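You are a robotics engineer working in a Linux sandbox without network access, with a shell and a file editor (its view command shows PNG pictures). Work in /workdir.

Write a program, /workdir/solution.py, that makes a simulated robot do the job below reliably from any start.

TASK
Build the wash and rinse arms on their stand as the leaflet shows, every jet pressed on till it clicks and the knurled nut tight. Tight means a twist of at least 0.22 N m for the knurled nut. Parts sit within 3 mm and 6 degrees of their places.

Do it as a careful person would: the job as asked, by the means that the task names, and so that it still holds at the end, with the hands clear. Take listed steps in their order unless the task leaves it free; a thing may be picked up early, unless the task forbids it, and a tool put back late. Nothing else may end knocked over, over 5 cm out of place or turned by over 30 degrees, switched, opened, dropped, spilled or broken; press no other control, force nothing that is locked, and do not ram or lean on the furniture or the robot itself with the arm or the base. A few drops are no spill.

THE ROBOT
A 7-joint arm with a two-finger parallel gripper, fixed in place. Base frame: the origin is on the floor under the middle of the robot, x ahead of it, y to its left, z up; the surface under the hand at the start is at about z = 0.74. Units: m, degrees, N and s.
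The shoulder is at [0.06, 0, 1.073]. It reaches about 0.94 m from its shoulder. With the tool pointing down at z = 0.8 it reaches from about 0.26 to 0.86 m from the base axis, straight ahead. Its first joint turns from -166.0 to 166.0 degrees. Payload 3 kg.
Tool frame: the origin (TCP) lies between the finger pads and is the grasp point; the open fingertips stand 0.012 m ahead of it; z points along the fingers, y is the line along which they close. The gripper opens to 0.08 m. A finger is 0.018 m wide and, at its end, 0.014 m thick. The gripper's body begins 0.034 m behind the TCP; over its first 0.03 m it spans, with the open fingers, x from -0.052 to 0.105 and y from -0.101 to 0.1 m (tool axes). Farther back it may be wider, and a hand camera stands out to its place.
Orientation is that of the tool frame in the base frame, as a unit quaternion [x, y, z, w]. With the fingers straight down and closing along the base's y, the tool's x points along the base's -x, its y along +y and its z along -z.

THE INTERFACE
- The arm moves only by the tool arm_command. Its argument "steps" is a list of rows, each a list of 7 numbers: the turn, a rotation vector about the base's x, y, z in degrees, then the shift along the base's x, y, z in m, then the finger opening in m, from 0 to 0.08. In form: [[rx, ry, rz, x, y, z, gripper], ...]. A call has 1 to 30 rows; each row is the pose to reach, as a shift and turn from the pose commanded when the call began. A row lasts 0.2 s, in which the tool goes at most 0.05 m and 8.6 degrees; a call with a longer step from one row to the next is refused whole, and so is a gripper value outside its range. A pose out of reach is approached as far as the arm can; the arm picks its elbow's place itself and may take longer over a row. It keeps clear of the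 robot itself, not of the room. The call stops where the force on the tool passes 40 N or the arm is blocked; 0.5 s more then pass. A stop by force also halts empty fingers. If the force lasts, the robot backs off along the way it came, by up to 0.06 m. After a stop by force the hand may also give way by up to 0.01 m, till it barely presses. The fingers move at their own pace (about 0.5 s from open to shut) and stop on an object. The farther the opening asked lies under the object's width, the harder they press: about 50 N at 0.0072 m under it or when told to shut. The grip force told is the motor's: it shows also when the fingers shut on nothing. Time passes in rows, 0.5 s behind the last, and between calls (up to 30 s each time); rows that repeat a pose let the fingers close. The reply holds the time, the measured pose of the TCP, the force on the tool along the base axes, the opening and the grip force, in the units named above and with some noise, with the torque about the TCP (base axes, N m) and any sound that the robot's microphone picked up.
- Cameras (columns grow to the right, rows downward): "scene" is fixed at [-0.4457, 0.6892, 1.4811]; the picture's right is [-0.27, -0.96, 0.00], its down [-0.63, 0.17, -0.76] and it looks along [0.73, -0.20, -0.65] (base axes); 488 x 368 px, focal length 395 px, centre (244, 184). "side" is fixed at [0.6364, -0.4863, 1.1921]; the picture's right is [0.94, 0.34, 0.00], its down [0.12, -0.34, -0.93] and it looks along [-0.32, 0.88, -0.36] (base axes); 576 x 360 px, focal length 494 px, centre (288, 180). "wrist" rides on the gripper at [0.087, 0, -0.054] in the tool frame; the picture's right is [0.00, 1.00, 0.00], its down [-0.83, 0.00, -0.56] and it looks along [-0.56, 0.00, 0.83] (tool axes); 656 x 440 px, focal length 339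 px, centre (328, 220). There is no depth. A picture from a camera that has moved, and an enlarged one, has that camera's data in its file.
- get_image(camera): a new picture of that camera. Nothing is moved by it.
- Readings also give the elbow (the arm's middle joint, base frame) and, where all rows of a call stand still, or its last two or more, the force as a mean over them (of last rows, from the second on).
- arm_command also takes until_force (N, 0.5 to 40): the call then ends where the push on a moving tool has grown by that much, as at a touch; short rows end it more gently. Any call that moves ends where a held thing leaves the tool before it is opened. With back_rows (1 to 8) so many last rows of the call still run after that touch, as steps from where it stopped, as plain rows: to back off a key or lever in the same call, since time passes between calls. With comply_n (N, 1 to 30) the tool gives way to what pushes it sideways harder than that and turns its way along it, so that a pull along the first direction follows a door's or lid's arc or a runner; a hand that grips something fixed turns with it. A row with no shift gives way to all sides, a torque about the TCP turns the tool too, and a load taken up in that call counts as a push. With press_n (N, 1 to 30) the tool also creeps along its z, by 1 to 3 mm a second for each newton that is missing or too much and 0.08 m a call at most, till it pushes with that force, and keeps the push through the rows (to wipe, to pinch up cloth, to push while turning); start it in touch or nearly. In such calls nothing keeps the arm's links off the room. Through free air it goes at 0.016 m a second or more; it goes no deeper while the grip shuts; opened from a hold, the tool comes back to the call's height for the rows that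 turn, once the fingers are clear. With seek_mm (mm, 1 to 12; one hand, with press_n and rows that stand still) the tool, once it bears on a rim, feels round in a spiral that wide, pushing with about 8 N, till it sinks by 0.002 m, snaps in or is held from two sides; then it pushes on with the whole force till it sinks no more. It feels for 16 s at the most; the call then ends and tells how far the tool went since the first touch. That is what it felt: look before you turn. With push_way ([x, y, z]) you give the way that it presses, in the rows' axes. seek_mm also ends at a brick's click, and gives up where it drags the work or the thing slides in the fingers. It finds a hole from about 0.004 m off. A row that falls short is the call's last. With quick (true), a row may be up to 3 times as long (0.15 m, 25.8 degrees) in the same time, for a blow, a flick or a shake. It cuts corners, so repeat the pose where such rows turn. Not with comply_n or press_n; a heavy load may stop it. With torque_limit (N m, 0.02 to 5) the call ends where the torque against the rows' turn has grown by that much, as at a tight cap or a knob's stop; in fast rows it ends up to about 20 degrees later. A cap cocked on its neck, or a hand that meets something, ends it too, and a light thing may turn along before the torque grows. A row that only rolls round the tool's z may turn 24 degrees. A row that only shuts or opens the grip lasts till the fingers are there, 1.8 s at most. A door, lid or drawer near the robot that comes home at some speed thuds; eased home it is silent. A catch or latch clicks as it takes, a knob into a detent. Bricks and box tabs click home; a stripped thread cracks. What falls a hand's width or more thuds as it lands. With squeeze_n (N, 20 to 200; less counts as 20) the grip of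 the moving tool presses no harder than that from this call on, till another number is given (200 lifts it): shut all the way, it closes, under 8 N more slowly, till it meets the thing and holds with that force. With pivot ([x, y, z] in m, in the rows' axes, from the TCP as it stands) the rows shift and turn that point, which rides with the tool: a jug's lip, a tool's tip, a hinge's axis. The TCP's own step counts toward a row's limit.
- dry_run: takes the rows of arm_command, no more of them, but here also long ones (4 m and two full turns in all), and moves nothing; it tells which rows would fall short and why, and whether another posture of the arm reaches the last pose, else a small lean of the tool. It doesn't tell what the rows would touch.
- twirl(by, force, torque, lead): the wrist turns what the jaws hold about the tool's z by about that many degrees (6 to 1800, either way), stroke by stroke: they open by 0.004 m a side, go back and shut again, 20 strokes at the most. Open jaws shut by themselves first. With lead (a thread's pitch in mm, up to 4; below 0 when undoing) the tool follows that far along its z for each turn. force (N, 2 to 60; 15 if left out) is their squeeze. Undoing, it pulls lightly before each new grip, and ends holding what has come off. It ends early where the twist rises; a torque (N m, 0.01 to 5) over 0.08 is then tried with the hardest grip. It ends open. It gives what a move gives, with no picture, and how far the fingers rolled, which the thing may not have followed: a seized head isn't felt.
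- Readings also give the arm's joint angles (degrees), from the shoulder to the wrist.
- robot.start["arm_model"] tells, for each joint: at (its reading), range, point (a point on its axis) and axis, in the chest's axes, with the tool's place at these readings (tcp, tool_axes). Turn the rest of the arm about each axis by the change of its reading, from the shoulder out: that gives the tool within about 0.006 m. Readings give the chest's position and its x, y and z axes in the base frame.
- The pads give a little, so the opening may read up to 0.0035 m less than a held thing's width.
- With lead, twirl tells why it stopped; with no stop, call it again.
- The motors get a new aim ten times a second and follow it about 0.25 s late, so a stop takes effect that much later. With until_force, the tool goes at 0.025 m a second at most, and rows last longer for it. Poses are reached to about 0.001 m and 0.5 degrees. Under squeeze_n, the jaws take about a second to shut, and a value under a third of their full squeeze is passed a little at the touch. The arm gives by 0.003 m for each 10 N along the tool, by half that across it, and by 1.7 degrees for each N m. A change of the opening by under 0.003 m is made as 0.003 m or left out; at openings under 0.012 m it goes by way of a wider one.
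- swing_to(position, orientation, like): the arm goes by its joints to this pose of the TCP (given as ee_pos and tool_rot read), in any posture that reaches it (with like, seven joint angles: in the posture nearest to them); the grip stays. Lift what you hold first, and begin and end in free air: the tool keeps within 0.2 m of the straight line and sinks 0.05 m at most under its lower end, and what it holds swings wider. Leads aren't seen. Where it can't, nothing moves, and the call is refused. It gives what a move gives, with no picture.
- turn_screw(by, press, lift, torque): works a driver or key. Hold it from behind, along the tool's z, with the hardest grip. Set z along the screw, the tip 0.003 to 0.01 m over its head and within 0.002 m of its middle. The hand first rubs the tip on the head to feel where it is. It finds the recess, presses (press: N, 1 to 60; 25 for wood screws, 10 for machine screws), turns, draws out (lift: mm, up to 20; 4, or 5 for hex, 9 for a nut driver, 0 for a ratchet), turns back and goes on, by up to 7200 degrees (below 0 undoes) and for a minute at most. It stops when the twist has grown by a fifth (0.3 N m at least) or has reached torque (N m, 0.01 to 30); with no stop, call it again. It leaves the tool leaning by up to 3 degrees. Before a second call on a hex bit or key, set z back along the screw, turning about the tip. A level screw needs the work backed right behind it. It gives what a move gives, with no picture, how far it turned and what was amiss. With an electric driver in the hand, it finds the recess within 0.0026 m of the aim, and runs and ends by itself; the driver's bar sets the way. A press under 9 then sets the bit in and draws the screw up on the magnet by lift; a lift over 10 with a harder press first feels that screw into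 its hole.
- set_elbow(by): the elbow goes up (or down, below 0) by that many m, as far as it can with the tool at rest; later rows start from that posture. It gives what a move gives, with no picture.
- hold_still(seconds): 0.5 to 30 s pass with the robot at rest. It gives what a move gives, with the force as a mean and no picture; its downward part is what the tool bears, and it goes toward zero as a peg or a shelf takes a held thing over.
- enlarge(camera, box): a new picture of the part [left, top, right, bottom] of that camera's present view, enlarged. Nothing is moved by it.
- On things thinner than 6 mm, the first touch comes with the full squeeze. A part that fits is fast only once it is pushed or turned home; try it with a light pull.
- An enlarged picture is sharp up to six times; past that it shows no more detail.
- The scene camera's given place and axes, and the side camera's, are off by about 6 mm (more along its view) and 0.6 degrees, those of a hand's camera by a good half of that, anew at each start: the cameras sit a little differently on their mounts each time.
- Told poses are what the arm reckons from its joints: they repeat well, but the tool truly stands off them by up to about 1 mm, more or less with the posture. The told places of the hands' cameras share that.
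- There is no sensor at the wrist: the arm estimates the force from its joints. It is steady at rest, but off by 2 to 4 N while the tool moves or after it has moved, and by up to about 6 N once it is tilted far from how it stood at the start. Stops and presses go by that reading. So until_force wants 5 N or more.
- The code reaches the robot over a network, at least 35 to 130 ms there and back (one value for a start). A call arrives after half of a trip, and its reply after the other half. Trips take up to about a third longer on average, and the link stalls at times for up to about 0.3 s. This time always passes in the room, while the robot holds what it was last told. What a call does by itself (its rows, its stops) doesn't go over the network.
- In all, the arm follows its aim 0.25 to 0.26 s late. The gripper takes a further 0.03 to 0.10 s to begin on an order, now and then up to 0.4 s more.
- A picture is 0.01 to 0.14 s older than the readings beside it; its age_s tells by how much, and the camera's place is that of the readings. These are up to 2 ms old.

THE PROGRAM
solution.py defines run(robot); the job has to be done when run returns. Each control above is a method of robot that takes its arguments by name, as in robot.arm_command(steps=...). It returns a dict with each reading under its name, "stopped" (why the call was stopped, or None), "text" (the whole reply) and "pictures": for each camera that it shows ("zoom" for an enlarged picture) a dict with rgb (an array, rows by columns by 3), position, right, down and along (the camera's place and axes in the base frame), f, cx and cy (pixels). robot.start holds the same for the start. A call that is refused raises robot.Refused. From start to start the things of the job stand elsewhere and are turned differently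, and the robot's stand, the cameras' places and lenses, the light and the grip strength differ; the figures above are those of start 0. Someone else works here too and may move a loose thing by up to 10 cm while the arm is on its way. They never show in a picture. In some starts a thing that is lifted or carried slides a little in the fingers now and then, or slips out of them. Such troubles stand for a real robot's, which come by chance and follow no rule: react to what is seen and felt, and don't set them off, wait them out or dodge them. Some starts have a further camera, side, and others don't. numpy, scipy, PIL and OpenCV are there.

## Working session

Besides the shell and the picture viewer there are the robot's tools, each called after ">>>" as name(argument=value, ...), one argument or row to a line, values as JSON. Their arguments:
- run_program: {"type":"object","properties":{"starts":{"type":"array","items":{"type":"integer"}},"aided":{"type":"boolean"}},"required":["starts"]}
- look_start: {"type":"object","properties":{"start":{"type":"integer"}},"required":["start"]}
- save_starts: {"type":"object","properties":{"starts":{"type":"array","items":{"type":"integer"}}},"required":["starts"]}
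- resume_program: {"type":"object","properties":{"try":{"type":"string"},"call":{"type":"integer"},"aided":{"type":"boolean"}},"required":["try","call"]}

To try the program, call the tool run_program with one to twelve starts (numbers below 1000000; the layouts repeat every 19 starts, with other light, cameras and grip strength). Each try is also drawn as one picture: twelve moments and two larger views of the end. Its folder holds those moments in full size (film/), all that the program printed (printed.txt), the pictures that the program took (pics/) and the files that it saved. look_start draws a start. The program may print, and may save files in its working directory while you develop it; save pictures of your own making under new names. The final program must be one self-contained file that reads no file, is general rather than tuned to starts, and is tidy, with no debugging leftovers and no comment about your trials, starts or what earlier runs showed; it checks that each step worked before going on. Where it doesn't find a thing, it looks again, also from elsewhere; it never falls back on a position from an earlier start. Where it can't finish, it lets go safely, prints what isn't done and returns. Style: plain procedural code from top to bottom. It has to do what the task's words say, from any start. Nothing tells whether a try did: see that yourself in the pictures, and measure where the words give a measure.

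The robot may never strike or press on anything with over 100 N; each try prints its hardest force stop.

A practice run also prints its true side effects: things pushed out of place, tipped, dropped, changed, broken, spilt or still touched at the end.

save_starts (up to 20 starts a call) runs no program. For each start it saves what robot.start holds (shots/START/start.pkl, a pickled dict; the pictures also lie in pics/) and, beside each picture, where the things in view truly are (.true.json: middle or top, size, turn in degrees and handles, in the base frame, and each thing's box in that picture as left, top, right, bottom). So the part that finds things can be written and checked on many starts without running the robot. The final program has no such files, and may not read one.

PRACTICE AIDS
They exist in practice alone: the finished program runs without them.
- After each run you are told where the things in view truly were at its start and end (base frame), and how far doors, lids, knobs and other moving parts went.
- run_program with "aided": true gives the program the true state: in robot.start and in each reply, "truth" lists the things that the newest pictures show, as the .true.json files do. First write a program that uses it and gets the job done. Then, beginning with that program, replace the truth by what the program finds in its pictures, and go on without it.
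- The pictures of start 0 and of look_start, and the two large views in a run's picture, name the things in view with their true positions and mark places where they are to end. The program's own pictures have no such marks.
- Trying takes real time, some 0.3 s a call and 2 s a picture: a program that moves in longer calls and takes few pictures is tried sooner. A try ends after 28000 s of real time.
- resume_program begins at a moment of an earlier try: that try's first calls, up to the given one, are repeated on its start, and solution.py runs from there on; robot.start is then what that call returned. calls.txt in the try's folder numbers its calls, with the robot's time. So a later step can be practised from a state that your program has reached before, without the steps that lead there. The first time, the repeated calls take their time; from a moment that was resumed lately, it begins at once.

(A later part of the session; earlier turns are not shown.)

```bash
cd /workdir && cat src/a_geometry.py src/b_shapes.py src/d_arm.py
```

```text
"""Builds the wash and rinse arms on their stand, in the order of the leaflet.

Lengths are millimetres and angles degrees. A pose is a 4 x 4 matrix in the robot's base frame.
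Things are found by matching models of them to the edges in the wrist camera's pictures.
"""
import cv2
import numpy as np
from scipy.optimize import least_squares
from scipy.spatial import ConvexHull
from scipy.spatial.transform import Rotation

inv, norm = np.linalg.inv, np.linalg.norm


class Record:
    """A bag of named values."""

    def __init__(self, **values):
        vars(self).update(values)


class Setback(Exception):
    """An attempt went wrong in a way that a new attempt may mend."""


# ---------------------------------------------------------------- poses

def frame(position=(0, 0, 0), rotation=np.eye(3)):
    pose = np.eye(4)
    pose[:3, :3], pose[:3, 3] = rotation, position
    return pose


def shift(x=0, y=0, z=0):
    return frame((x, y, z))


def spin(axis, angle):
    return frame(rotation=turn(angle * np.eye(3)["xyz".index(axis)]))


def turn(vector):
    return cv2.Rodrigues(np.radians(np.array(vector, float)))[0]


def carry(pose, points):
    return np.asarray(points) @ pose[:3, :3].T + pose[:3, 3]


def unit(vectors):
    return vectors / np.maximum(norm(vectors, axis=-1, keepdims=True), 1e-12)


def nudge(pose, change):
    """The pose shifted by change[:3] and turned about its own origin by change[3:]."""
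    return frame(pose[:3, 3] + change[:3], turn(change[3:]) @ pose[:3, :3])


def difference(pose, other):
    """The change that nudges the other pose onto this one."""
    rotation = Rotation.from_matrix(pose[:3, :3] @ other[:3, :3].T)
    return np.r_[pose[:3, 3] - other[:3, 3], rotation.as_rotvec(degrees=True)]


def heading(vector):
    return np.degrees(np.arctan2(vector[1], vector[0]))


def lean(pose):
    """How far a part's axis is off the vertical."""
    return np.degrees(np.arccos(np.clip(pose[2, 2], -1, 1)))


def level(pose):
    return frame(pose[:3, 3]) @ spin("z", heading(pose[:3, 0]))


def raised(pose, height):
    return shift(z=height) @ pose


def wrap(angle):
    return (angle + 180) % 360 - 180


def pointing(position, yaw, tilt=0, roll=0):
    """A tool pose with the camera towards yaw. A positive tilt raises the camera's side."""
    return frame(position) @ spin("z", yaw) @ spin("y", -tilt) @ spin("x", 180 + roll)


def attitude(tool):
    """The yaw, tilt and roll of a tool pose."""
    flipped = Rotation.from_matrix(tool[:3, :3] * [1, -1, -1])
    return flipped.as_euler("ZYX", degrees=True) * [1, -1, 1]


# ---------------------------------------------------------------- models

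def ring(radius, z, x=0, corners=32):
    angles = np.arange(corners) * 2 * np.pi / corners
    return np.c_[x + radius * np.cos(angles), radius * np.sin(angles), np.full(corners, z)]


def lathe(profile, x=0, corners=32):
    return np.vstack([ring(radius, z, x, corners) for radius, z in profile])


def grid(xs, ys, zs):
    return np.array([[x, y, z] for x in xs for y in ys for z in zs], float)


def thinned(solid):
    """A solid with fewer corners, if it has many."""
    return solid[::1 + len(solid) // 60]


def faces(points):
    return np.unique(ConvexHull(points).equations.round(5), axis=0)


def shape(solids, lines=(), floor=-np.inf, **facts):
    """Convex solids, and closed lines that show from above (1), from below (-1) or always (0).

    Outlines under the floor are not looked for.
    """
    return Record(solids=solids, faces=[faces(solid) for solid in solids], lines=lines, floor=floor, **facts)


def placed(model, pose):
    return [carry(pose, solid) for solid in model.solids]


def stand_shape():
    solids = [grid((-144.5, 144.5), (-24.65, 24.65), (-12, 12)),
              grid((-24.65, 24.65), (-119.6, 119.6), (-12, 12)),
              lathe([(19.9, 12), (19.9, 28.6), (18.5, 30)]),
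              lathe([(4.95, 30), (4.95, 101.6)]), lathe([(4, 101.6), (4, 104)])]
    for end in (1, -1):
        low, tall = end * np.array([127.05, 134.3]), end * np.array([76.13, 83.85])
        solids += [grid(low, (-20.85, 20.85), (12, 34.7)), grid((-15.6, 15.6), tall, (12, 72.9))]
        for side in (1, -1):
            solids.append(np.array([[x, side * y, z] for x in low for y, z in
                                    ((17, 34.7), (17, 39.75), (20.95, 44.6), (20.95, 34.7))]))
            solids.append(np.array([[side * x, y, z] for y in tall for x, z in
                                    ((12, 72.9), (12, 77.9), (16.1, 82.6), (16.1, 72.9))]))
    return shape([solid - (0, 0, 0.5) for solid in solids], floor=11.4)


def finger_marks(width):
    """The edges of the pads, in the tool frame."""
    lines = []
    for side in (1, -1):
        for ends in ([(8.7, 9.43, -5), (8.7, 9.43, 10)], [(8.5, 2, 10.15), (8.5, 8, 10.15)],
                     [(-7, 8.01, -5.65), (7, 8.01, -5.65)]):
            lines.append(((np.array(ends) + [0, width / 2, 0]) * [1, side, 1], 0))
    return shape([], lines)


def round_shape(name, colour, profile, rings, **facts):
    """A turned part, with its origin in its middle.

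    Its rests are the leans at which it can lie, and its depth is how far ahead of the TCP it is held.
    """
    radii, heights = np.transpose(profile)
    flank = heights[radii == radii.max()]
    return shape([lathe(profile)], [(ring(radius, z), side) for radius, z, side in rings], name=name,
                 tint=TINTS[colour], radius=radii.max(), half=heights.max(), flank=flank, **facts)


def jet_shape(colour, radius, socket, creased):
    rings = [(radius, -9.5, -1), (socket, -9.5, -1), (3.5, 9.5, 1), (1.55, 9.5, 1)]
    if creased:
        rings.append((radius, 3.4, 0))
    return round_shape(colour + " jet", colour, [(radius, -9.5), (radius, 3.4), (3.5, 9.5)], rings,
                       family="jet", rests=(0, 90, 127, 180), depth=7.5)


def collar_shape(name, colour, radius, half, chamfer, **facts):
    profile = [(radius - 0.45, -half), (radius, 0.45 - half), (radius, half - 0.45), (radius - 0.45, half)]
    rings = [(r, side * z, side) for r, z in (profile[-1], (5.5, half - chamfer)) for side in (1, -1)]
    return round_shape(name, colour, profile, rings, family="collar", **facts)


def nut_shape():
    rings = [(16.7, 8, 1), (5.4, 7.2, 1), (16.7, -3, -1), (11, -8, -1), (5.4, -7.2, -1)]
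    return round_shape("nut", "brass", [(11, -8), (17, -2.7), (17, 7.6), (16.7, 8)], rings,
                       family="nut", rests=(0, 20, 90, 180), depth=4)


def arm_shape(name, length, side, half, hub, nipples, stub):
    """A bar with rounded edges, a hub and nipples.

    Its rim is its outline from above. Its single nipple is given in the frame of the jet that goes on it.
    """
    bar = [grid((-length, length), (3 - side - y, side - 3 + y), (3 - half - z, half - 3 + z))
           for y, z in ((3, 0), (2.6, 1.5), (1.5, 2.6), (0, 3))]
    solids = [np.vstack(bar), lathe([(hub, -half), (hub, half - 0.5), (hub - 0.5, half)])]
    rings = [ring(hub - 0.5, half), ring(7, half), ring(5.5, half - 1.5)]
    for x in np.r_[nipples, np.negative(nipples)]:
        solids.append(lathe([(stub, half), (stub, half + 7.1), (stub - 0.9, half + 8)], x, 16))
        rings.append(ring(stub - 0.9, half + 8, x, 16))
    neck = np.arcsin((side - 0.7) / hub)
    arc = hub * np.exp(1j * np.linspace(neck, np.pi - neck, 9))
    edge = np.vstack([[length, side - 0.7], np.c_[arc.real, arc.imag], [-length, side - 0.7]])
    tip = [(stub, -2.4), (stub - 0.9, -1.5)]
    nipple = shape([lathe([(stub, -9.5)] + tip)], [(ring(*corner), 1) for corner in tip], floor=-9)
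    return shape(solids, [(loop, 1) for loop in rings], floor=0, name=name, family="arm", radius=side + 0.5,
                 half=half, hub=hub, flank=(3 - half, half - 3), depth=7.5, nipple=nipple,
                 rim=np.c_[np.vstack([edge, -edge]), np.full(2 * len(edge), half)])


# Brightness, red less green and blue less green, as logarithms against the table; then their spread.
TINTS = {"red": ((-0.9, 1.0, -0.05), (0.6, 0.35, 0.3)), "blue": ((-0.35, -0.45, 0.55), (0.6, 0.25, 0.2)),
         "brass": ((-0.1, 0.2, -0.75), (0.7, 0.18, 0.28)), "black": ((-1.4, -0.05, 0), (0.5, 0.25, 0.2)),
         "white": ((0.7, 0, -0.03), (0.25, 0.12, 0.12)), "grey": ((-0.45, 0, 0.03), (0.55, 0.12, 0.12))}

TABLE = 740  # about; the calibration measures it
SPINDLE_TOP = 103.7
UPRIGHT = 555  # how far out the hand is aloft when the upper arm stands upright and can untwist
ELBOW_ROOM = 255  # within this distance of the spindle the built arms may be in the hand's way
PRESS = 36  # N, the most that a jet gets at first
TORQUE = 0.32  # N m, for the nut
SLANT = 25  # how far off its axis a part may be held when it's put on
ATTEMPTS = 10  # for each step
# Where to try a bore that doesn't go on at once: along and across the wrist camera's line of sight.
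OFFSETS = ((0, 0), (1.1, 0), (-1.1, 0), (0, 1), (0, -1), (2.2, 0), (-2.2, 0), (1.3, 1.3), (-1.3, -1.3),
           (1.3, -1.3), (-1.3, 1.3), (0, 2.2), (0, -2.2))

STAND = stand_shape()
MAT = shape([grid((-99.3, 99.3), (-169.2, 169.2), (-12, 8))], floor=7.9)
LEAFLET = shape([carry(shift(z=5.5) @ spin("x", -29.6), grid((-210.5, 210.5), (0, 3), (0, 297)))])
PEDESTAL = shape([lathe([(10, -10), (10, -2.5)])])  # under a washer, in the washer's frame
WASHER = collar_shape("washer", "white", 18, 2.5, 0.9, rests=(0, 20), depth=6)
BUSH = collar_shape("bush", "grey", 13, 11, 1.45, rests=(0, 25, 90), depth=8)
NUT = nut_shape()
BLACK_JET, RED_JET = jet_shape("black", 9, 4.3, True), jet_shape("red", 9, 4.3, True)
BLUE_JET = jet_shape("blue", 7.75, 3.3, False)
LONG_ARM = arm_shape("long arm", 160, 15.1, 8, 23.85, (47, 80, 113, 148), 4)
SHORT_ARM = arm_shape("short arm", 120, 10.85, 6.5, 19.3, (55, 105), 3)

# The leaflet's steps: each part, the arm that carries it (None for the stand) and its place on that.
STEPS = ([(WASHER, None, shift(z=32.5)), (LONG_ARM, None, shift(z=43))]
         + [(BLACK_JET, LONG_ARM, shift(x, 0, 17.5)) for x in (47, 80, 113, -47, -80, -113)]
         + [(RED_JET, LONG_ARM, shift(x, 0, 17.5)) for x in (148, -148)]
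         + [(BUSH, None, shift(z=62)), (SHORT_ARM, None, shift(z=79.5) @ spin("z", 90))]
         + [(BLUE_JET, SHORT_ARM, shift(x, 0, 16)) for x in (55, 105, -55, -105)]
         + [(WASHER, None, shift(z=88.5)), (NUT, None, shift(z=99))])


# ---------------------------------------------------------------- the arm and the room for it

def fingers(width):
    """Each finger as two convex solids in the tool frame."""
    pad = grid((-9, 9), (0, 14.5), (-6, 12))
    root = np.vstack([grid((-9, 9), (4, 15), [-6]), grid((-11, 11), (4, 27), [-34])])
    return [(solid + [0, width / 2, 0]) * [1, side, 1] for side in (1, -1) for solid in (pad, root)]


def hand_points(width):
    """Points on the hand, each with the room that it needs as a fourth value."""
    tips = np.vstack([grid(np.linspace(-9, 9, 5), np.linspace(0, 14, 5), [12]),
                      grid((-9, 0, 9), (0, 7, 15), (3, -6)),
                      grid((-10, 0, 10), (4, 21), [-16]), grid((-11, 0, 11), (6, 27), [-26])])
    tips += [0, width / 2, 0]
    body = [grid(np.linspace(-19, 19, 5), np.linspace(-101, 101, 25), [-34])]
    body += [grid((-x, x), np.linspace(-101, 101, 21), [z]) for x, z in ((23, -45), (25, -58))]
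    body += [grid((-x, x), np.linspace(-101, 101, 9), [z]) for x, z in ((28, -75), (32, -95))]
    body += [grid(range(-52, -27, 4), range(-16, 17, 4), [-46]),
             grid([-52], (-16, 0, 16), (-58, -70, -83))]
    camera = [grid([x], (-12, 0, 12), [z]) for x, z in (
        (45, -88), (60, -81), (75, -75), (77, -64), (87, -57), (98, -51), (105, -61), (111, -71))]
    wrist = lathe([(50, z) for z in range(-110, -280, -40)], corners=8)
    groups = map(np.vstack, ([tips, tips * [1, -1, 1]], body, camera, [wrist]))
    return np.vstack([np.c_[points, np.full(len(points), room)] for points, room in zip(groups, (1, 3, 6, 15))])


def part_points(model, pose):
    """Points on a part at that pose, each with the room that it needs as a fourth value."""
    solids = [thinned(solid) for solid in model.solids]
    if model.family == "arm":
        solids += [model.solids[0] * (share, 1, 1) for share in np.arange(0.1, 1, 0.1)]
    points = np.vstack(solids)
    return np.c_[carry(pose, points), np.zeros(len(points))]


def make_room(job, solids):
    """Obstacles that reach down to the floor, so that a hand clear of them can go straight up."""
    planes = [np.array([[0, 0, 1, -job.table]])]
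    for solid in solids:
        hull = faces(np.vstack([solid, solid * [1, 1, 0]]))
        planes.append(np.vstack([hull[hull[:, 2] > -0.5], (0, 0, 1, -solid[:, 2].max())]))
    starts = np.cumsum([0] + [len(group) for group in planes[:-1]])
    return Record(planes=np.vstack(planes).astype(np.float32), starts=starts)


def gaps(room, pose, points):
    """How much room points (with their needs) that ride on a pose have to spare over each plane."""
    places = np.c_[carry(pose, points[:, :3]), np.ones(len(points))].astype(np.float32)
    return room.planes @ places.T - points[:, 3].astype(np.float32)


def clearance(room, pose, points):
    return np.maximum.reduceat(gaps(room, pose, points), room.starts, axis=0).min()


def lift_needed(room, pose, points, up):
    """How far the points have to go along a direction to be clear."""
    spare, rates = gaps(room, pose, points), np.maximum(room.planes[:, :3] @ up, 1e-4).astype(np.float32)
    return max(0.0, float(np.minimum.reduceat(-spare / rates[:, None], room.starts, axis=0).max()))


def arm_pose(job, joints):
    """The tool's pose, and each joint's point and axis, at these joint angles."""
    arm, link, points, axes = job.arm, job.arm.chest, [], []
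    for angle, point, axis in zip(joints - arm.at, arm.points, arm.axes):
        points.append(carry(link, point))
        axes.append(link[:3, :3] @ axis)
        rotation = turn(angle * axis)
        link = link @ frame(point - rotation @ point, rotation)
    return link @ arm.tool, np.array(points), np.array(axes)


def bearing(job, point):
    """The direction from the robot's shoulder to a point."""
    return heading(point - job.arm.shoulder)


def wrist_turn(job, tool):
    """About how far the last joint is from the middle of its range at a tool pose."""
    return wrap(bearing(job, tool[:3, 3]) + 180 - attitude(tool)[0] - job.arm.range[6].mean())


def wrist_strain(job, tool):
    """The cost of having the last joint near an end of its range."""
    return 3 * max(abs(wrist_turn(job, tool)) - 125, 0)


def solve_arm(job, tool, joints=None):
    """Joint angles for a tool pose, near those given or else with the elbow up. Or None."""
    low, high = job.arm.range.T + [[4, 4, 134, 26, 40, 8, 12], [-4, -4, -134, -6, -40, -8, -12]]
    if joints is None:
        joints = [bearing(job, tool[:3, 3]), 20, 0, 105, 0, 55, job.arm.range[6].mean() + wrist_turn(job, tool)]
    else:
        low, high = np.minimum(low, joints - 3), np.maximum(high, joints + 3)
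    ease, scale = np.array([1, 1, 0.1, 1, 1, 1, 1]), np.array([0.2, 0.2, 0.2, 1, 1, 1])
    for _ in range(30):
        joints = np.clip(joints, low, high)
        pose, points, axes = arm_pose(job, joints)
        error = scale * difference(tool, pose)
        if norm(error) < 0.05:
            return joints
        motion = (scale * np.c_[np.radians(np.cross(axes, pose[:3, 3] - points)), axes]).T
        step = ease * (motion.T @ np.linalg.solve(motion * ease @ motion.T + 1e-3 * np.eye(6), error))
        joints = joints + step * min(1, 25 / abs(step).max())
    return None


def reachable(job, room, tool, joints=None):
    """Joint angles for a tool pose at which the forearm is clear as well, or None."""
    joints = solve_arm(job, tool, joints)
    if joints is None:
        return None
    points = arm_pose(job, joints)[1]
    forearm = np.c_[np.linspace(points[3], points[5], 5), np.full(5, 75)]
    return joints if clearance(room, np.eye(4), forearm) > 0 else None


# ---------------------------------------------------------------- moving

def tool_pose(job):
    return frame(1000 * np.array(job.reading["ee_pos"]),
                 Rotation.from_quat(job.reading["tool_rot"]).as_matrix())


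def take_reading(job, reading):
    """Notes a reply and its sounds, and checks that a held part is still there."""
    job.reading = reading
    job.sounds += reading.get("heard", "") + " "
    if job.held and 1000 * reading["width"] < job.held.width - 4:
        job.held = None
        raise Setback("the part left the fingers")


def follow(job, path, **options):
    """Sends the tool through the poses, a row each. Returns why it stopped early, if it did."""
    for first in range(0, len(path), 20):
        start, changes = job.aim, [difference(pose, job.aim) for pose in path[first:first + 20]]
        rows = [[float(value) for value in (*change[3:], *change[:3] / 1000, job.opening / 1000)]
                for change in changes]
        reading = job.robot.arm_command(steps=rows, **options)
        job.aim, job.reading = nudge(start, changes[-1]), reading
        stopped = reading["stopped"]
        if stopped:
            job.aim = tool_pose(job)
            if "row's line" in stopped:
                way = unit(changes[-1][:3])
                job.aim = frame(way * (way @ (job.aim - start)[:3, 3])) @ start
        take_reading(job, reading)
        if stopped:
            return stopped
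    return None


def line(start, goal, stride=45, winding=0):
    """Poses along a straight line. The winding adds whole turns to the shortest change of yaw."""
    turned, way = wrap(attitude(goal) - attitude(start)) + (360 * winding, 0, 0), goal[:3, 3] - start[:3, 3]
    count = int(max(norm(way) / stride, (abs(turned[0]) + norm(turned[1:])) / 8.2)) + 1
    return [pointing(start[:3, 3] + share * way, *(attitude(start) + share * turned))
            for share in np.arange(1, count + 1) / count]


def glide(job, path):
    """A move through free air."""
    stopped = follow(job, path)
    if stopped:
        raise Setback(stopped)


def move(job, goal, stride=20):
    glide(job, line(job.aim, goal, stride) + [goal])


def touch(job, goal, force=8, stride=2):
    """A slow, straight move that ends at a touch. Tells whether it met something."""
    return follow(job, line(job.aim, goal, stride), until_force=force) is not None


def set_opening(job, opening):
    job.opening = float(np.clip(opening, 0, 80))
    follow(job, [job.aim] * 3)


def at_height(pose, z):
    return raised(pose, z - pose[2, 3])


def route(job, start, goal, winding=0):
    """A free path for the hand and what it holds: straight, or else up, across and down. Or None."""
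    canopy = carry(job.stand, lathe([(210, 0), (210, 106)], corners=12))
    rooms = make_room(job, obstacles(job)), make_room(job, [canopy])
    points = hand_points(job.opening)
    if job.held:
        points = np.vstack([hand_points(job.held.width), part_points(job.held.model, job.held.pose)])
    for z in np.r_[0, np.arange(min(start[2, 3], goal[2, 3]), job.table + 360, 20)]:
        first, last = (at_height(end, max(z, end[2, 3])) for end in (start, goal))
        across = line(last, first, 15, -winding) + [last]
        if all(clearance(room, pose, points) > 8 for pose in across for room in rooms):
            legs = (start, first, 45, 0), (first, last, 45, winding), (last, goal, 45, 0)
            return sum((line(*leg) for leg in legs if leg[3] or not np.allclose(*leg[:2])), []) + [goal] * 2
    return None


def passable(job, path, joints=None):
    """Whether there is a path, and the arm can follow it from these joint angles."""
    room = make_room(job, obstacles(job))
    for pose in path or ():
        joints = reachable(job, room, pose, joints)
        if joints is None:
            return False
    return bool(path)


def aloft(job, tool, radius=610):
    """A pose high over the table, where the arm may swing freely."""
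    outward = shift(*job.arm.shoulder[:2], job.table + 340) @ spin("z", bearing(job, tool[:3, 3]))
    return pointing(carry(outward, (radius, 0, 0)), attitude(tool)[0])


def accessible(job, goal):
    """Whether the hand can come down to a pose from aloft."""
    above = aloft(job, goal)
    return (solve_arm(job, goal) is not None and solve_arm(job, above) is not None
            and passable(job, route(job, above, goal)))


def swing(job, tool):
    """Goes to a pose by the joints, into the posture with the elbow up. Tells whether it could."""
    joints = solve_arm(job, tool)
    if joints is None:
        return False
    try:
        if abs(job.reading["joint angles"][2]) > 30:
            take_reading(job, job.robot.set_elbow(by=0.3))
        reading = job.robot.swing_to(position=(tool[:3, 3] / 1000).tolist(), like=joints.tolist(),
                                     orientation=Rotation.from_matrix(tool[:3, :3]).as_quat().tolist())
    except job.robot.Refused:
        return False
    job.reading = reading
    job.aim = tool_pose(job) if reading["stopped"] else tool
    take_reading(job, reading)
    if reading["stopped"]:
        raise Setback(reading["stopped"])
    return True


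def direct_route(job, goal):
    """A route that the arm can follow from where it is, with the wrist within its range. Or None."""
    joints, (low, high) = np.array(job.reading["joint angles"], float), job.arm.range[6]
    turned = wrap(attitude(goal)[0] - attitude(job.aim)[0])
    wrist = joints[6] - turned + wrap(bearing(job, goal[:3, 3]) - bearing(job, job.aim[:3, 3]))
    winding = round((wrist - (low + high) / 2) / 360)
    path = route(job, job.aim, goal, winding)
    return path if passable(job, path, joints) else None


def travel(job, goal):
    """Takes the hand to a pose by a free way, if need be by a swing aloft. Tells whether it could."""
    if solve_arm(job, goal) is None:
        return False
    path = direct_route(job, goal)
    twisted = abs(job.reading["joint angles"][2]) > (75 if job.held else 55)
    if (path is None or twisted) and accessible(job, goal):
        away = route(job, job.aim, aloft(job, job.aim, UPRIGHT))
        if away:
            glide(job, away)
            path = route(job, job.aim, goal) if swing(job, aloft(job, goal)) else direct_route(job, goal)
    if path:
        glide(job, path)
    return bool(path)
```

```bash
cd /workdir && cat src/g_handling.py src/h_assembly.py src/y_main.py
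```

```text
# ---------------------------------------------------------------- taking and setting down

def work_left(model, tilt):
    """What it costs to leave a part at this lean: little if it then falls upright."""
    tilt = abs(wrap(tilt))
    if model.family == "collar":
        tilt = min(tilt, 180 - tilt)
    return tilt if tilt < 31 else 120 + abs(tilt - 90)


def grips(model):
    """Ways to close on a part: the frame between the fingers, the width, the line that they press
    on, and the cost of the grip."""
    width, middle = 2 * model.radius, shift(z=np.mean(model.flank))
    flank = grid([0], [0], np.linspace(min(model.flank), max(model.flank), 21))
    if model.family == "arm":
        sides = [spin("z", yaw) @ shift(-model.hub - 16) for yaw in (0, 180)]
    else:
        sides = [middle @ spin("z", yaw) for yaw in range(0, 360, 15)]
    ways = [(side @ spin("y", -tilt), width, carry(side @ inv(middle), flank),
             abs(tilt) if abs(tilt) <= SLANT else 100 + work_left(model, tilt - np.clip(tilt, -27, 44)))
            for side in sides for tilt in range(-180, 180, 5)]
    if 90 in getattr(model, "rests", ()):
        ways += [(spin("x", end) @ spin("y", tilt), 2 * model.half, grid(np.linspace(-3, 3, 21), [0], [0]), 350)
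                 for end in (90, -90) for tilt in range(0, 360, 10)]
    return ways


def near_room(job, point, without=None):
    """The obstacles that a hand at that point could meet."""
    return make_room(job, [solid for solid in obstacles(job, without) if norm(
        np.maximum(abs(solid.mean(0) - point) - np.ptp(solid, axis=0) / 2, 0)[:2]) < 300])


def holds(part, room, tool, width, line_pressed):
    """Ways to shift and open the hand at a grip so that it's clear and holds, each with a cost."""
    ahead = unit(np.cross(tool[:3, 1], (0, 0, -1)))
    up, found = np.cross(tool[:3, 1], ahead), []
    for aside in (0, -2.5, 2.5, -5, 5):
        start = frame(aside * ahead) @ tool @ shift(z=-part.model.depth)
        for gap, extra in ((16, 0), (10, 6), (6, 20)):
            points = np.vstack([hand_points(width + gap), hand_points(width)])
            lift = lift_needed(room, start, points, up)
            pose = frame(lift * up) @ start
            pressed = carry(inv(pose) @ part.pose, line_pressed)
            outside = norm(np.maximum(abs(pressed[:, ::2] - (0, 2.5)) - (7.5, 8), 0), axis=1)
            on_pads = np.interp(outside, (0, 1.5, 3.2), (1, 0.4, 0.12), right=0)
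            overlap = on_pads.mean() * norm(pressed[-1] - pressed[0])
            if overlap > 0.6:
                cost = 30 / overlap + 60 / overlap ** 2 + 1.5 * abs(aside) + lift + extra
                found.append((cost, pose, width + gap))
            if lift == 0 or lift > 30:
                break
    return sorted(found, key=lambda hold: hold[0])


def plan_grasp(job, part, straight):
    """The best grasp of a part, preferably unlike those tried on it there.

    Straight asks for one along its axis, where there is a choice.
    """
    room, options, best = near_room(job, part.pose[:3, 3], part), [], Record(cost=np.inf)
    ahead, centre = attitude(job.aim)[0], part.pose[:3, 3]
    tried = [tool[:3, :3] for tool, place in job.tried if beside(centre, [place])]
    for grip, width, line_pressed, work in grips(part.model):
        tool = part.pose @ grip @ spin("x", 180)
        if tool[2, 2] >= -0.55 or abs(tool[2, 1]) >= 0.42:  # not from above, or rolled too far
            continue
        yaw, tilt, roll = attitude(tool)
        if tilt > -36:
            cost = work * (1 + 2 * straight) + abs(roll) / 2 + abs(tilt) / 10 + abs(wrap(yaw - ahead)) / 40
            cost += 60 * sum(np.sum(tool[:3, :3] * other) > 2.85 for other in tried)
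            options.append((cost, work, tool, width, line_pressed))
    for cost, work, tool, width, line_pressed in sorted(options, key=lambda option: option[0]):
        if cost + 6 > best.cost:
            break
        if reachable(job, room, raised(tool @ shift(z=-10), 5)) is None:
            continue
        for extra, pose, opening in holds(part, room, tool, width, line_pressed)[:4]:
            blind = not in_sight(job, room, raised(pose, 35), centre, part.model.radius + 6)
            total = cost + extra + 150 * blind
            if total < best.cost and reachable(job, room, pose) is not None and accessible(job, raised(pose, 35)):
                best = Record(cost=total, tool=pose, opening=opening, width=width, ready=work < 100, blind=blind)
    if best.cost == np.inf:
        raise Setback(f"the fingers can't get at the {part.model.name}")
    return best


def steer(job, goal):
    """The aim that brings the tool to a pose, given how far it stands off its aim now."""
    return frame(np.clip((job.aim - tool_pose(job))[:3, 3], -1.5, 1.5)) @ goal


def pick(job, part, grasp):
    """Grasps a part, after a last look at it, and lifts it."""
    model, pose = part.model, part.pose
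    job.tried.append((grasp.tool, pose[:3, 3]))
    set_opening(job, grasp.opening)
    if not travel(job, raised(grasp.tool, 35)):
        raise Setback(f"there is no free way to the {model.name}")
    if not grasp.blind:
        views = look(job, pose[:3, 3], 130 if model.family == "arm" else 60)
        found = fit(model, pose, views[1:], (2.5, 1.5, 1, 0.7), (1.5, 1.5, 0.2, 0.5, 0.5, 0.5),
                    others=built(job) + mats(job))
        if found.score < 0.25:
            raise Setback(f"the {model.name} has been moved")
        pose = found.pose
    tool = frame((pose - part.pose)[:3, 3] * (1, 1, 0)) @ grasp.tool
    move(job, steer(job, raised(tool, 22)))
    if touch(job, steer(job, tool), 10, 4) and tool_pose(job)[2, 3] > tool[2, 3] + 2:
        raise Setback(f"the fingers met something beside the {model.name}")
    set_opening(job, grasp.width - 11)
    width, pose = 1000 * job.reading["width"], inv(tool_pose(job)) @ pose
    if not -4 < width - grasp.width < 2.5:
        set_opening(job, grasp.opening)
        raise Setback(f"the fingers missed the {model.name}")
    job.loose.remove(part)
    if model is WASHER and part.pose[2, 3] > surface(job, part.pose[:3, 3]) + 7:
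        job.furniture.append((PEDESTAL, level(part.pose)))
    job.held, job.lifted = Record(model=model, pose=shift(y=-pose[1, 3]) @ pose, width=width), True
    move(job, raised(job.aim, 30), 10)


def check_grip(job, views):
    """Measures how the part really sits in the fingers, and masks it in the views."""
    held, tool = job.held, views[0].tool
    expected, axes = tool @ held.pose, tool[:3, :3]
    found = fit(held.model, expected, views[1:], (1.5, 1, 0.7, 0.5), (1, 0.4, 0.3, 0.7, 2, 1), axes)
    slid = [fit(held.model, nudge(expected, np.r_[axes @ (x, 0, z), tilt * axes[:, 1]]), views[1:],
                (3, 2, 1.2, 0.7, 0.5), (3, 0.4, 3, 0.7, 8, 1), axes)
            for x, z, tilt in grid((-3, 3), (-2, 2, 6), (-15, 0, 15))]
    found = best_of([found] + [other for other in slid if other.score > found.score + 0.06])
    held.pose = inv(tool) @ found.pose
    hide(views, [(held.model, found.pose)])
    return found.score > 0.25


def look_at_grip(job):
    model = job.held.model
    radius = model.hub if model.family == "arm" else 13 + model.radius / 2
    return look(job, (job.aim @ job.held.pose)[:3, 3], 2.6 * radius)


def free_spots(job, model):
    """Places on the mats that are clear of other things and well within reach, the nearest first."""
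    spots = np.vstack([carry(pose, grid(np.arange(-60, 61, 20), np.arange(-130, 131, 20), [8]))
                       for _, pose in mats(job)])
    taken = np.vstack([part_points(part.model, part.pose)[:, :2] for part in job.loose]
                      + [[pose[:2, 3] for kind, pose in job.furniture if kind is PEDESTAL] + [(0, 0)]])
    to_hand, to_shoulder, to_stand = (norm((spots - point)[:, :2], axis=1)
                                      for point in (job.aim[:3, 3], job.arm.shoulder, job.stand[:3, 3]))
    crowding = np.maximum(45 + model.radius - norm(spots[:, None, :2] - taken, axis=2).min(1), 0)
    stretch, cramp = np.maximum(abs(to_shoulder - 550) - 120, 0), np.maximum(ELBOW_ROOM - to_stand, 0)
    return spots[np.argsort(to_hand + 20 * crowding + 6 * (stretch + cramp))]


def plan_set_down(job):
    """The tool pose that leaves the held part on a mat, as near to upright as can be."""
    held, options = job.held, []
    part, hand = part_points(held.model, held.pose), hand_points(held.width + 10)
    for tilt in np.arange(-35, 56, 1.0):
        tool = pointing((0, 0, 0), 0, tilt)
        lowest = min(carry(tool, part[:, :3])[:, 2].min(), np.min(carry(tool, hand[:, :3])[:, 2] - hand[:, 3]))
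        drop = carry(tool, part[:, :3])[:, 2].min() - lowest
        cost = work_left(held.model, lean(tool @ held.pose)) + 8 * drop + abs(tilt) / 10
        options.append((cost, shift(*-(tool @ held.pose)[:2, 3], 0.4 - lowest) @ tool))
    stance = min(options, key=lambda option: option[0])[1]
    turns = sorted(range(-180, 180, 20), key=abs)
    for spot in free_spots(job, held.model)[:60]:
        room = near_room(job, spot)
        for tool in (frame(spot) @ spin("z", attitude(job.aim)[0] + angle) @ stance for angle in turns):
            if (not wrist_strain(job, tool) and clearance(room, raised(tool, 4), np.vstack([hand, part])) > 3
                    and all(reachable(job, room, raised(tool, z)) is not None for z in (0, 30))
                    and accessible(job, raised(tool, 12))):
                return tool
    raise Setback(f"there is no room to set the {held.model.name} down")


def release(job, gap=10):
    """Opens the fingers off the held part, and returns the part as it then lies."""
    held, job.held = job.held, None
    set_opening(job, held.width + gap)
    return Record(model=held.model, pose=tool_pose(job) @ held.pose, exact=False)


def set_down(job):
    """Leaves the held part on a mat, and returns it as a loose part."""
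    check_grip(job, look_at_grip(job))
    tool = plan_set_down(job)
    if not travel(job, raised(tool, 12)):
        raise Setback(f"there is no free way to set the {job.held.model.name} down")
    touch(job, steer(job, tool), 7)
    part = release(job)
    part.pose = part.pose if part.model.family == "arm" else frame(part.pose[:3, 3])
    job.loose.append(part)
    move(job, raised(job.aim, 30), 10)
    return part


def grasp_cost(job, part):
    try:
        return plan_grasp(job, part, False).cost
    except Setback:
        return np.inf


def clear_way(job):
    """Moves those parts to a mat that would be harder to get at when their turn comes."""
    for part in list(job.loose):
        if part.model.family != "arm" and norm((part.pose - job.stand)[:2, 3]) < ELBOW_ROOM:
            examine(job, part)
            its_turn = max(k for k, step in enumerate(STEPS) if step[0] is part.model)
            if grasp_cost(Record(**{**vars(job), "done": its_turn}), part) > grasp_cost(job, part) + 25:
                pick(job, part, plan_grasp(job, part, False))
                set_down(job)
                job.lifted = False


def fetch(job, model, straight):
    """Gets a part of this kind into the fingers, standing it up first if need be."""
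    parts = [part for part in job.loose if part.model is model]
    if not parts:
        raise Setback(f"no {model.name} is in sight")
    parts.sort(key=lambda part: norm((part.pose - job.stand)[:3, 3]))
    part = parts[job.setbacks % len(parts)]
    for _ in range(6):
        examine(job, part)
        grasp = plan_grasp(job, part, straight)
        pick(job, part, grasp)
        if grasp.ready:
            return
        part = set_down(job)
    raise Setback(f"the {model.name} won't stand up")


# ---------------------------------------------------------------- building

def seat(job, step):
    """Where a step's part belongs, and how far above that it first meets its nipple or the spindle."""
    model, carrier, place = step
    return job.stand @ place_of(job, step), 8 if carrier else SPINDLE_TOP + model.half - place[2, 3]


def sight_seat(job, step, views):
    """Brings the stand's pose, and that of the arm that carries a step's part, up to date."""
    if not track_stand(job, views):
        return False
    arm = step[1]
    if arm:
        pose, others = job.stand @ job.arms[arm.name], [thing for thing in built(job) if thing[0] is not arm]
        found = best_of(fit(arm, pose @ spin("z", yaw), views, (3, 2, 1.2, 0.7, 0.5),
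                            (0.5, 0.5, 0.2, 0.2, 0.05, 1), pose[:3, :3], others) for yaw in (0, -1, 1))
        if found.score < 0.25:
            return False
        job.arms[arm.name] = inv(job.stand) @ found.pose
    return True


def sight_nipple(arm, target, view):
    """A jet's place on an arm, as its nipple shows it from close by."""
    found = best_of(fit(arm.nipple, target @ frame(offset), [view], (1.2, 0.8, 0.5, 0.4), (1, 1) + (0.01,) * 4)
                    for offset in grid((-1.2, 0, 1.2), range(-2, 3), [0]))
    return found.pose if found.score > 0.4 else target


def lowest_release(job, step, tool):
    """The tool pose, at or above this one, at which the hand is clear of the spindle and the stack."""
    model = step[0]
    if model.family in ("arm", "jet"):
        return tool
    tips = carry(tool, grid((-9, 9), [0], [12]))[:, 2].min()
    bottom = seat(job, step)[0][2, 3] - model.half
    return raised(tool, max(0, bottom + 1 - tips, job.table + SPINDLE_TOP - 29 - tool[2, 3]))


def plan_mount(job, step):
    """The turn of the held part about its axis at which the hand can best bring it to its place."""
    model, carrier, _ = step
    held, (target, entry), room = job.held, seat(job, step), near_room(job, job.stand[:3, 3])
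    liked = heading((target - job.stand)[:3, 3]) if carrier else bearing(job, target[:3, 3]) + 180
    tools = {yaw: target @ spin("z", yaw) @ inv(held.pose)
             for yaw in range(0, 360, 180 if model.family == "arm" else 5)}
    costs = {yaw: abs(wrap(attitude(tool)[0] - liked)) + wrist_strain(job, tool) for yaw, tool in tools.items()}
    for yaw in sorted(costs, key=costs.get):
        tool, low = tools[yaw], lowest_release(job, step, tools[yaw])
        if (clearance(room, raised(low, 3), hand_points(held.width + 8)) > 0
                and reachable(job, room, tool) is not None and accessible(job, raised(tool, entry + 30))):
            return yaw
    return None


def thread_on(job, step, tool, entry):
    """Feels the held part's bore onto its peg. The tool pose is the one with the part in its place."""
    needed = 1.3 if step[0] is NUT else 4.5
    for offset in OFFSETS:
        aim = frame(level(tool)[:3, :2] @ offset) @ tool
        move(job, steer(job, raised(aim, entry + 3)), 8)
        touch(job, steer(job, raised(aim, entry - needed - 1)))
        if tool_pose(job)[2, 3] < aim[2, 3] + entry - needed:
            return aim
        move(job, raised(job.aim, 3))
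    raise Setback(f"the {step[0].name} doesn't go on")


def mount(job, step):
    """Carries the held part to its place, measures both, puts it on and lets go."""
    model, carrier, _ = step
    for _ in range(4):
        yaw, (target, entry) = plan_mount(job, step), seat(job, step)
        if yaw is None or not travel(job, raised(target @ spin("z", yaw) @ inv(job.held.pose), entry + 30)):
            raise Setback(f"the {model.name} can't be put on as it is held")
        before, views = job.held.pose, look_at_grip(job)
        if not check_grip(job, views):
            raise Setback(f"the {model.name} sits oddly in the fingers")
        views = [views[0], look(job, raised(target, entry - model.half)[:3, 3], 70)[1]]
        hide(views, [(model, views[0].tool @ job.held.pose)])
        if not sight_seat(job, step, views):
            find_stand(job)
        elif norm(difference(job.held.pose, before)[3:]) < 4:
            break
    else:
        raise Setback(f"the place for the {model.name} isn't seen clearly")
    target, entry = seat(job, step)
    if carrier:
        target = sight_nipple(carrier, target, views[1])
    job.sounds = ""
    tool = thread_on(job, step, target @ spin("z", yaw) @ inv(job.held.pose), entry)
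    if model.family == "jet":
        touch(job, raised(tool, -4), 10, 1)
    elif model is not NUT:
        touch(job, steer(job, raised(lowest_release(job, step, tool), 0.5)), 10, 4)
    release(job, 8)
    move(job, raised(job.aim, 25), 10)


def clicked(job):
    return "snap" in job.sounds


def press_jet(job, step):
    """Presses a jet with the shut fingertips, harder and harder, till it clicks.

    To keep the jet straight the hand yields sideways, makes up for the way in which the robot's arm
    gives, and follows the short arm, which tips when it is pressed beyond its rest.
    """
    top, room = carry(seat(job, step)[0], (0, 0, step[0].half + 12)), near_room(job, job.stand[:3, 3])
    for angle in sorted(range(-180, 180, 15), key=abs):
        tip = pointing(top, attitude(job.aim)[0] + angle)
        if clearance(room, tip, hand_points(0)) > 0 and travel(job, raised(tip, 15)):
            break
    else:
        raise Setback(f"the fingers can't get at the {step[0].name}")
    set_opening(job, 0)
    move(job, steer(job, raised(tip, 4)))
    follow(job, [job.aim] * 3)
    unloaded, force = np.array(job.reading["mean force"]), np.zeros(3)
    giving = spin("z", bearing(job, top))[:2, 0]
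    tipping = unit((top - job.stand[:3, 3])[:2]) * (step[1] is SHORT_ARM and abs(step[2][0, 3]) > 84)
    for stage in range(14):
        deeper = np.clip((PRESS + 3 * job.setbacks - force[2]) / 4, 0, 3)
        aside = np.clip(0.13 * force[:2], -1.2, 1.2) - 0.15 * deeper * giving + 2.1 * (stage in (1, 2)) * tipping
        goal = shift(*aside, -deeper) @ job.aim
        if follow(job, [goal] * 4) or clicked(job) or tool_pose(job)[2, 3] < tip[2, 3] - 7:
            break
        force = job.reading["mean force"] - unloaded
    move(job, raised(tip, 15), 5)
    if not clicked(job):
        raise Setback(f"the {step[0].name} doesn't click")


def find_seated(job, step):
    """Looks at a step's place. Returns the part's pose, there or higher up its peg, or None."""
    model, (target, entry) = step[0], seat(job, step)
    arm, looks = model.family == "arm", []
    for side in (-35, 45, 130):
        group = go_look(job, target[:3, 3], 260 if arm else 180, side, 10, 170 if arm or entry > 40 else 80)
        if not sight_seat(job, step, group):
            continue
        looks.append(group if arm else group[1:])
        target = seat(job, step)[0]
        fits = [fit(model, raised(target, z), sum(looks, []), (2.5, 1.5, 1, 0.7), (0.3, 0.3, 2, 1.5, 1.5, 1),
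                    others=built(job)) for z in np.arange(0, entry + 2, 3)]
        found = best_of(fits)
        if (found.score > 0.33 and len(looks) > 1) or (found.score > 0.5 and clicked(job)):
            bare = model is WASHER and found.pose[2, 3] < target[2, 3] - 1.5  # its seat looks much like it
            return None if bare else found.pose
    return None


def sits_right(job, step, pose):
    """Whether a part is in its place. A jet that has clicked only has to be on the right nipple."""
    error, latched = difference(pose, seat(job, step)[0]), step[0].family == "jet" and clicked(job)
    return norm(error[:3]) < 8 if latched else norm(error[:3]) < 2.8 and norm(error[3:]) < 5


def tighten_nut(job, step):
    """Runs the nut down its thread till it is seated and takes the torque."""
    tight, target = False, seat(job, step)[0]
    for _ in range(9):
        pose = find_seated(job, step)
        if pose is None:
            break
        height = pose[2, 3] - target[2, 3]
        if tight and height < 1.5:
            return
        set_opening(job, 2 * NUT.radius + 12)
        tool = pointing(carry(seat(job, step)[0], (0, 0, height + np.mean(NUT.flank) + NUT.depth)),
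                        bearing(job, target[:3, 3]) + 180)
        if not travel(job, raised(tool, 25)) or touch(job, steer(job, tool), 12, 4):
            raise Setback("the fingers can't get at the nut")
        job.reading = job.robot.twirl(by=1080, force=15, torque=TORQUE, lead=1.5)
        job.aim, job.opening = tool_pose(job), min(1000 * job.reading["width"], 80)
        tight = "torque asked for" in (job.reading["stopped"] or "")
        move(job, raised(job.aim, 25), 10)
    raise Setback("the nut doesn't come tight")


def build_step(job, step):
    """Fetches a step's part, puts it on and checks that it sits in its place."""
    model = step[0]
    pose = find_seated(job, step) if job.lifted else None
    if pose is None and not (model.family == "jet" and clicked(job)):
        fetch(job, model, job.setbacks > 0)
        mount(job, step)
    elif pose is not None and model is not NUT and not sits_right(job, step, pose):
        part = Record(model=model, pose=pose, exact=True)
        job.loose.append(part)
        pick(job, part, plan_grasp(job, part, True))
        mount(job, step)
    if model.family == "jet" and not clicked(job):
        press_jet(job, step)
    if model is NUT:
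        tighten_nut(job, step)
    pose = find_seated(job, step)
    if pose is None or not sits_right(job, step, pose):
        raise Setback(f"the {model.name} doesn't sit in its place")
    if model.family == "arm":
        job.arms[model.name] = inv(job.stand) @ pose


def back_off(job):
    """Lifts the hand clear of the stand and empties it. A part that won't come along is let go."""
    if job.stand is not None and norm((job.aim - job.stand)[:2, 3]) < 200:
        clear = at_height(job.aim, max(job.aim[2, 3], job.table + 135))
        if touch(job, clear, 15, 5) and job.held:
            release(job)
    if job.held:
        set_down(job)


def leave(job):
    """Ends with the hand empty and clear. At worst a held part is lowered and left where it is."""
    try:
        back_off(job)
    except (Setback, job.robot.Refused):
        if job.held:
            touch(job, at_height(job.aim, job.table), 7, 4)
            release(job)
    if job.stand is not None:
        glide(job, route(job, job.aim, aloft(job, job.aim, UPRIGHT)) or [raised(job.aim, 40)])


# ---------------------------------------------------------------- the job

def begin_step(job):
    job.setbacks, job.sounds, job.lifted = 0, "", False
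    job.barren = []  # places that held no such part as they seemed to
    job.tried = []  # grasps


def begin(robot):
    """The record of all that is known about the robot and the table."""
    model, start = robot.start["arm_model"], robot.start
    axes = Rotation.from_matrix(np.transpose(model["tool_axes"])).as_matrix()
    arm = Record(at=np.array(model["at"]), range=np.array(model["range"]), points=1000 * np.array(model["point"]),
                 axes=unit(np.array(model["axis"])), chest=frame(1000 * np.array(start["chest position"])),
                 tool=frame(1000 * np.array(model["tcp"]), axes))
    arm.shoulder = carry(arm.chest, arm.points[0])
    job = Record(
        robot=robot, arm=arm, reading=start, opening=80.0, held=None, told_error=np.zeros(6), surveys=0,
        table=TABLE, table_tone=None, furniture=[], loose=[],
        stand=None, home=None,  # the stand's pose now, and where it was first found
        arms={kind.name: place for kind, _, place in STEPS if kind.family == "arm"},
        done=0)
    begin_step(job)
    job.aim = tool_pose(job)
    job.mount = job.told_mount = inv(job.aim) @ make_view(start["pictures"]["wrist"]).told
    return job


def run(robot):
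    job = begin(robot)
    while job.done < len(STEPS) and job.setbacks < ATTEMPTS:
        try:
            if job.home is None:
                start_up(job)
                survey(job)
            elif job.setbacks:
                back_off(job)
                set_opening(job, 50)
                find_stand(job)
                survey(job)
            if job.done == 0 and job.setbacks < 4:
                clear_way(job)
            build_step(job, STEPS[job.done])
            job.done += 1
            begin_step(job)
        except (Setback, robot.Refused) as trouble:
            print(f"Step {job.done + 1}: {trouble}")
            job.setbacks += 1
    try:
        leave(job)
    except (Setback, robot.Refused) as trouble:
        print(trouble)
    left = [model.name for model, _, _ in STEPS[job.done:]]
    print("Not done: " + ", ".join(left) if left else "All parts are on, and the nut is tight.")
```

```bash
cd /workdir && head -5 runs/031_start1010/calls.txt; tail -60 runs/031_start1010/calls.txt | cut -c1-220; ls runs/031_start1010/pics | wc -l; cat build.sh show.sh resume.sh; ls dev
```

```text
1 0.1 s get_image
2 0.1 s get_image
3 0.2 s get_image
4 1.9 s arm_command
5 3.7 s arm_command
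982 1554.7 s set_elbow
983 1556.3 s swing_to
984 1558.9 s arm_command
985 1560.1 s arm_command
986 1562.3 s arm_command
987 1563.2 s set_elbow
988 1568.1 s swing_to
989 1570.7 s arm_command
990 1570.8 s get_image
991 1570.9 s enlarge
992 1574.8 s arm_command
993 1574.9 s get_image
994 1576.4 s arm_command
995 1577.3 s set_elbow
996 1580.2 s swing_to
997 1581.6 s arm_command
998 1581.7 s get_image
999 1584.0 s arm_command
1000 1584.0 s get_image
1001 1588.4 s arm_command
1002 1588.5 s get_image
1003 1589.8 s arm_command
1004 1589.8 s get_image
1005 1593.1 s arm_command
1006 1593.2 s get_image
1007 1595.5 s arm_command
1008 1595.6 s get_image
1009 1597.8 s arm_command
1010 1597.9 s get_image
1011 1603.2 s arm_command
1012 1603.2 s get_image
1013 1603.3 s enlarge
1014 1606.8 s arm_command
1015 1606.9 s get_image
1016 1607.0 s enlarge
1017 1610.6 s arm_command
1018 1610.7 s get_image
1019 1610.8 s enlarge
1020 1614.3 s arm_command
1021 1614.4 s get_image
1022 1614.4 s enlarge
1023 1616.2 s arm_command
1024 1618.6 s arm_command
1025 1620.6 s arm_command
1026 1646.3 s twirl
1027 1647.7 s arm_command
1028 1650.8 s arm_command
1029 1650.9 s get_image
1030 1651.0 s enlarge
1031 1654.5 s arm_command
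1032 1654.6 s get_image
1033 1654.7 s enlarge
1034 1658.4 s arm_command
1035 1658.5 s get_image
1036 1658.6 s enlarge
1037 1662.2 s arm_command
1038 1662.3 s get_image
1039 1662.4 s enlarge
1040 1663.8 s arm_command
1041 1665.6 s arm_command
814
#!/bin/bash
cd /workdir; if [ "$1" = final ]; then cat src/[a-y]*.py > solution.py; else cat src/[a-y]*.py dev/z_log.py $1 > solution.py; fi; python3 -m py_compile solution.py && wc -l solution.py; rm -rf __pycache__
#!/bin/bash
# show.sh run [before] [width] [lines] : setbacks with context
for d in /workdir/runs/$1 ; do [ -f $d/log.txt ] || continue; echo "== $(basename $d) $(tail -1 $d/log.txt)"; grep -B${2:-3} -e SETBACK -e Traceback $d/log.txt | grep -v -e "^--" -e " swing " -e survey | cut -c1-${3:-140} | head -${4:-16}; done
#!/bin/bash
# usage: resume.sh runfolder call  -> builds a dev solution that goes on from that STEP
cd /workdir; python3 - "$1" "$2" <<'P'
import sys,base64
b=base64.b64encode(open(f'runs/{sys.argv[1]}/job{sys.argv[2]}.pkl','rb').read()).decode()
open('tmp/resume.py','w').write(f"""
import base64
def begin(robot):
    job = _undump(_pickle.loads(base64.b64decode('{b}'))); job.robot, job.reading = robot, robot.start
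    _J.append(job); _N[0] = {sys.argv[2]}
    return job
""")
P
./build.sh "tmp/resume.py $3"
ba_sift.py
base0.py
base1.py
c1.py
c2.py
c3.py
c4.py
c5.py
c6.py
d1.py
d2.py
d3.py
d4.py
d5.py
d6.py
d7.py
d8.py
e1.py
e2.py
e3.py
e4.py
e5.py
ed.py
eng.py
f1.py
f2.py
f3.py
f4.py
f5.py
fit2.py
fit3.py
fit4.py
fit5.py
fit5b.py
fit6.py
fit7.py
fitdims.py
g1.py
g2.py
g3.py
h1.py
h2.py
h3.py
lib.py
lint.py
p1.py
p2.py
q1.py
q2.py
q3.py
q4.py
q5.py
q6.py
q7.py
q8.py
t1.py
util.py
x1.py
x10.py
x11.py
x2.py
x3.py
x30.py
x31.py
x32.py
x33.py
x4.py
x5.py
x6.py
x7.py
x8.py
x9.py
y1.py
y2.py
z_log.py
```

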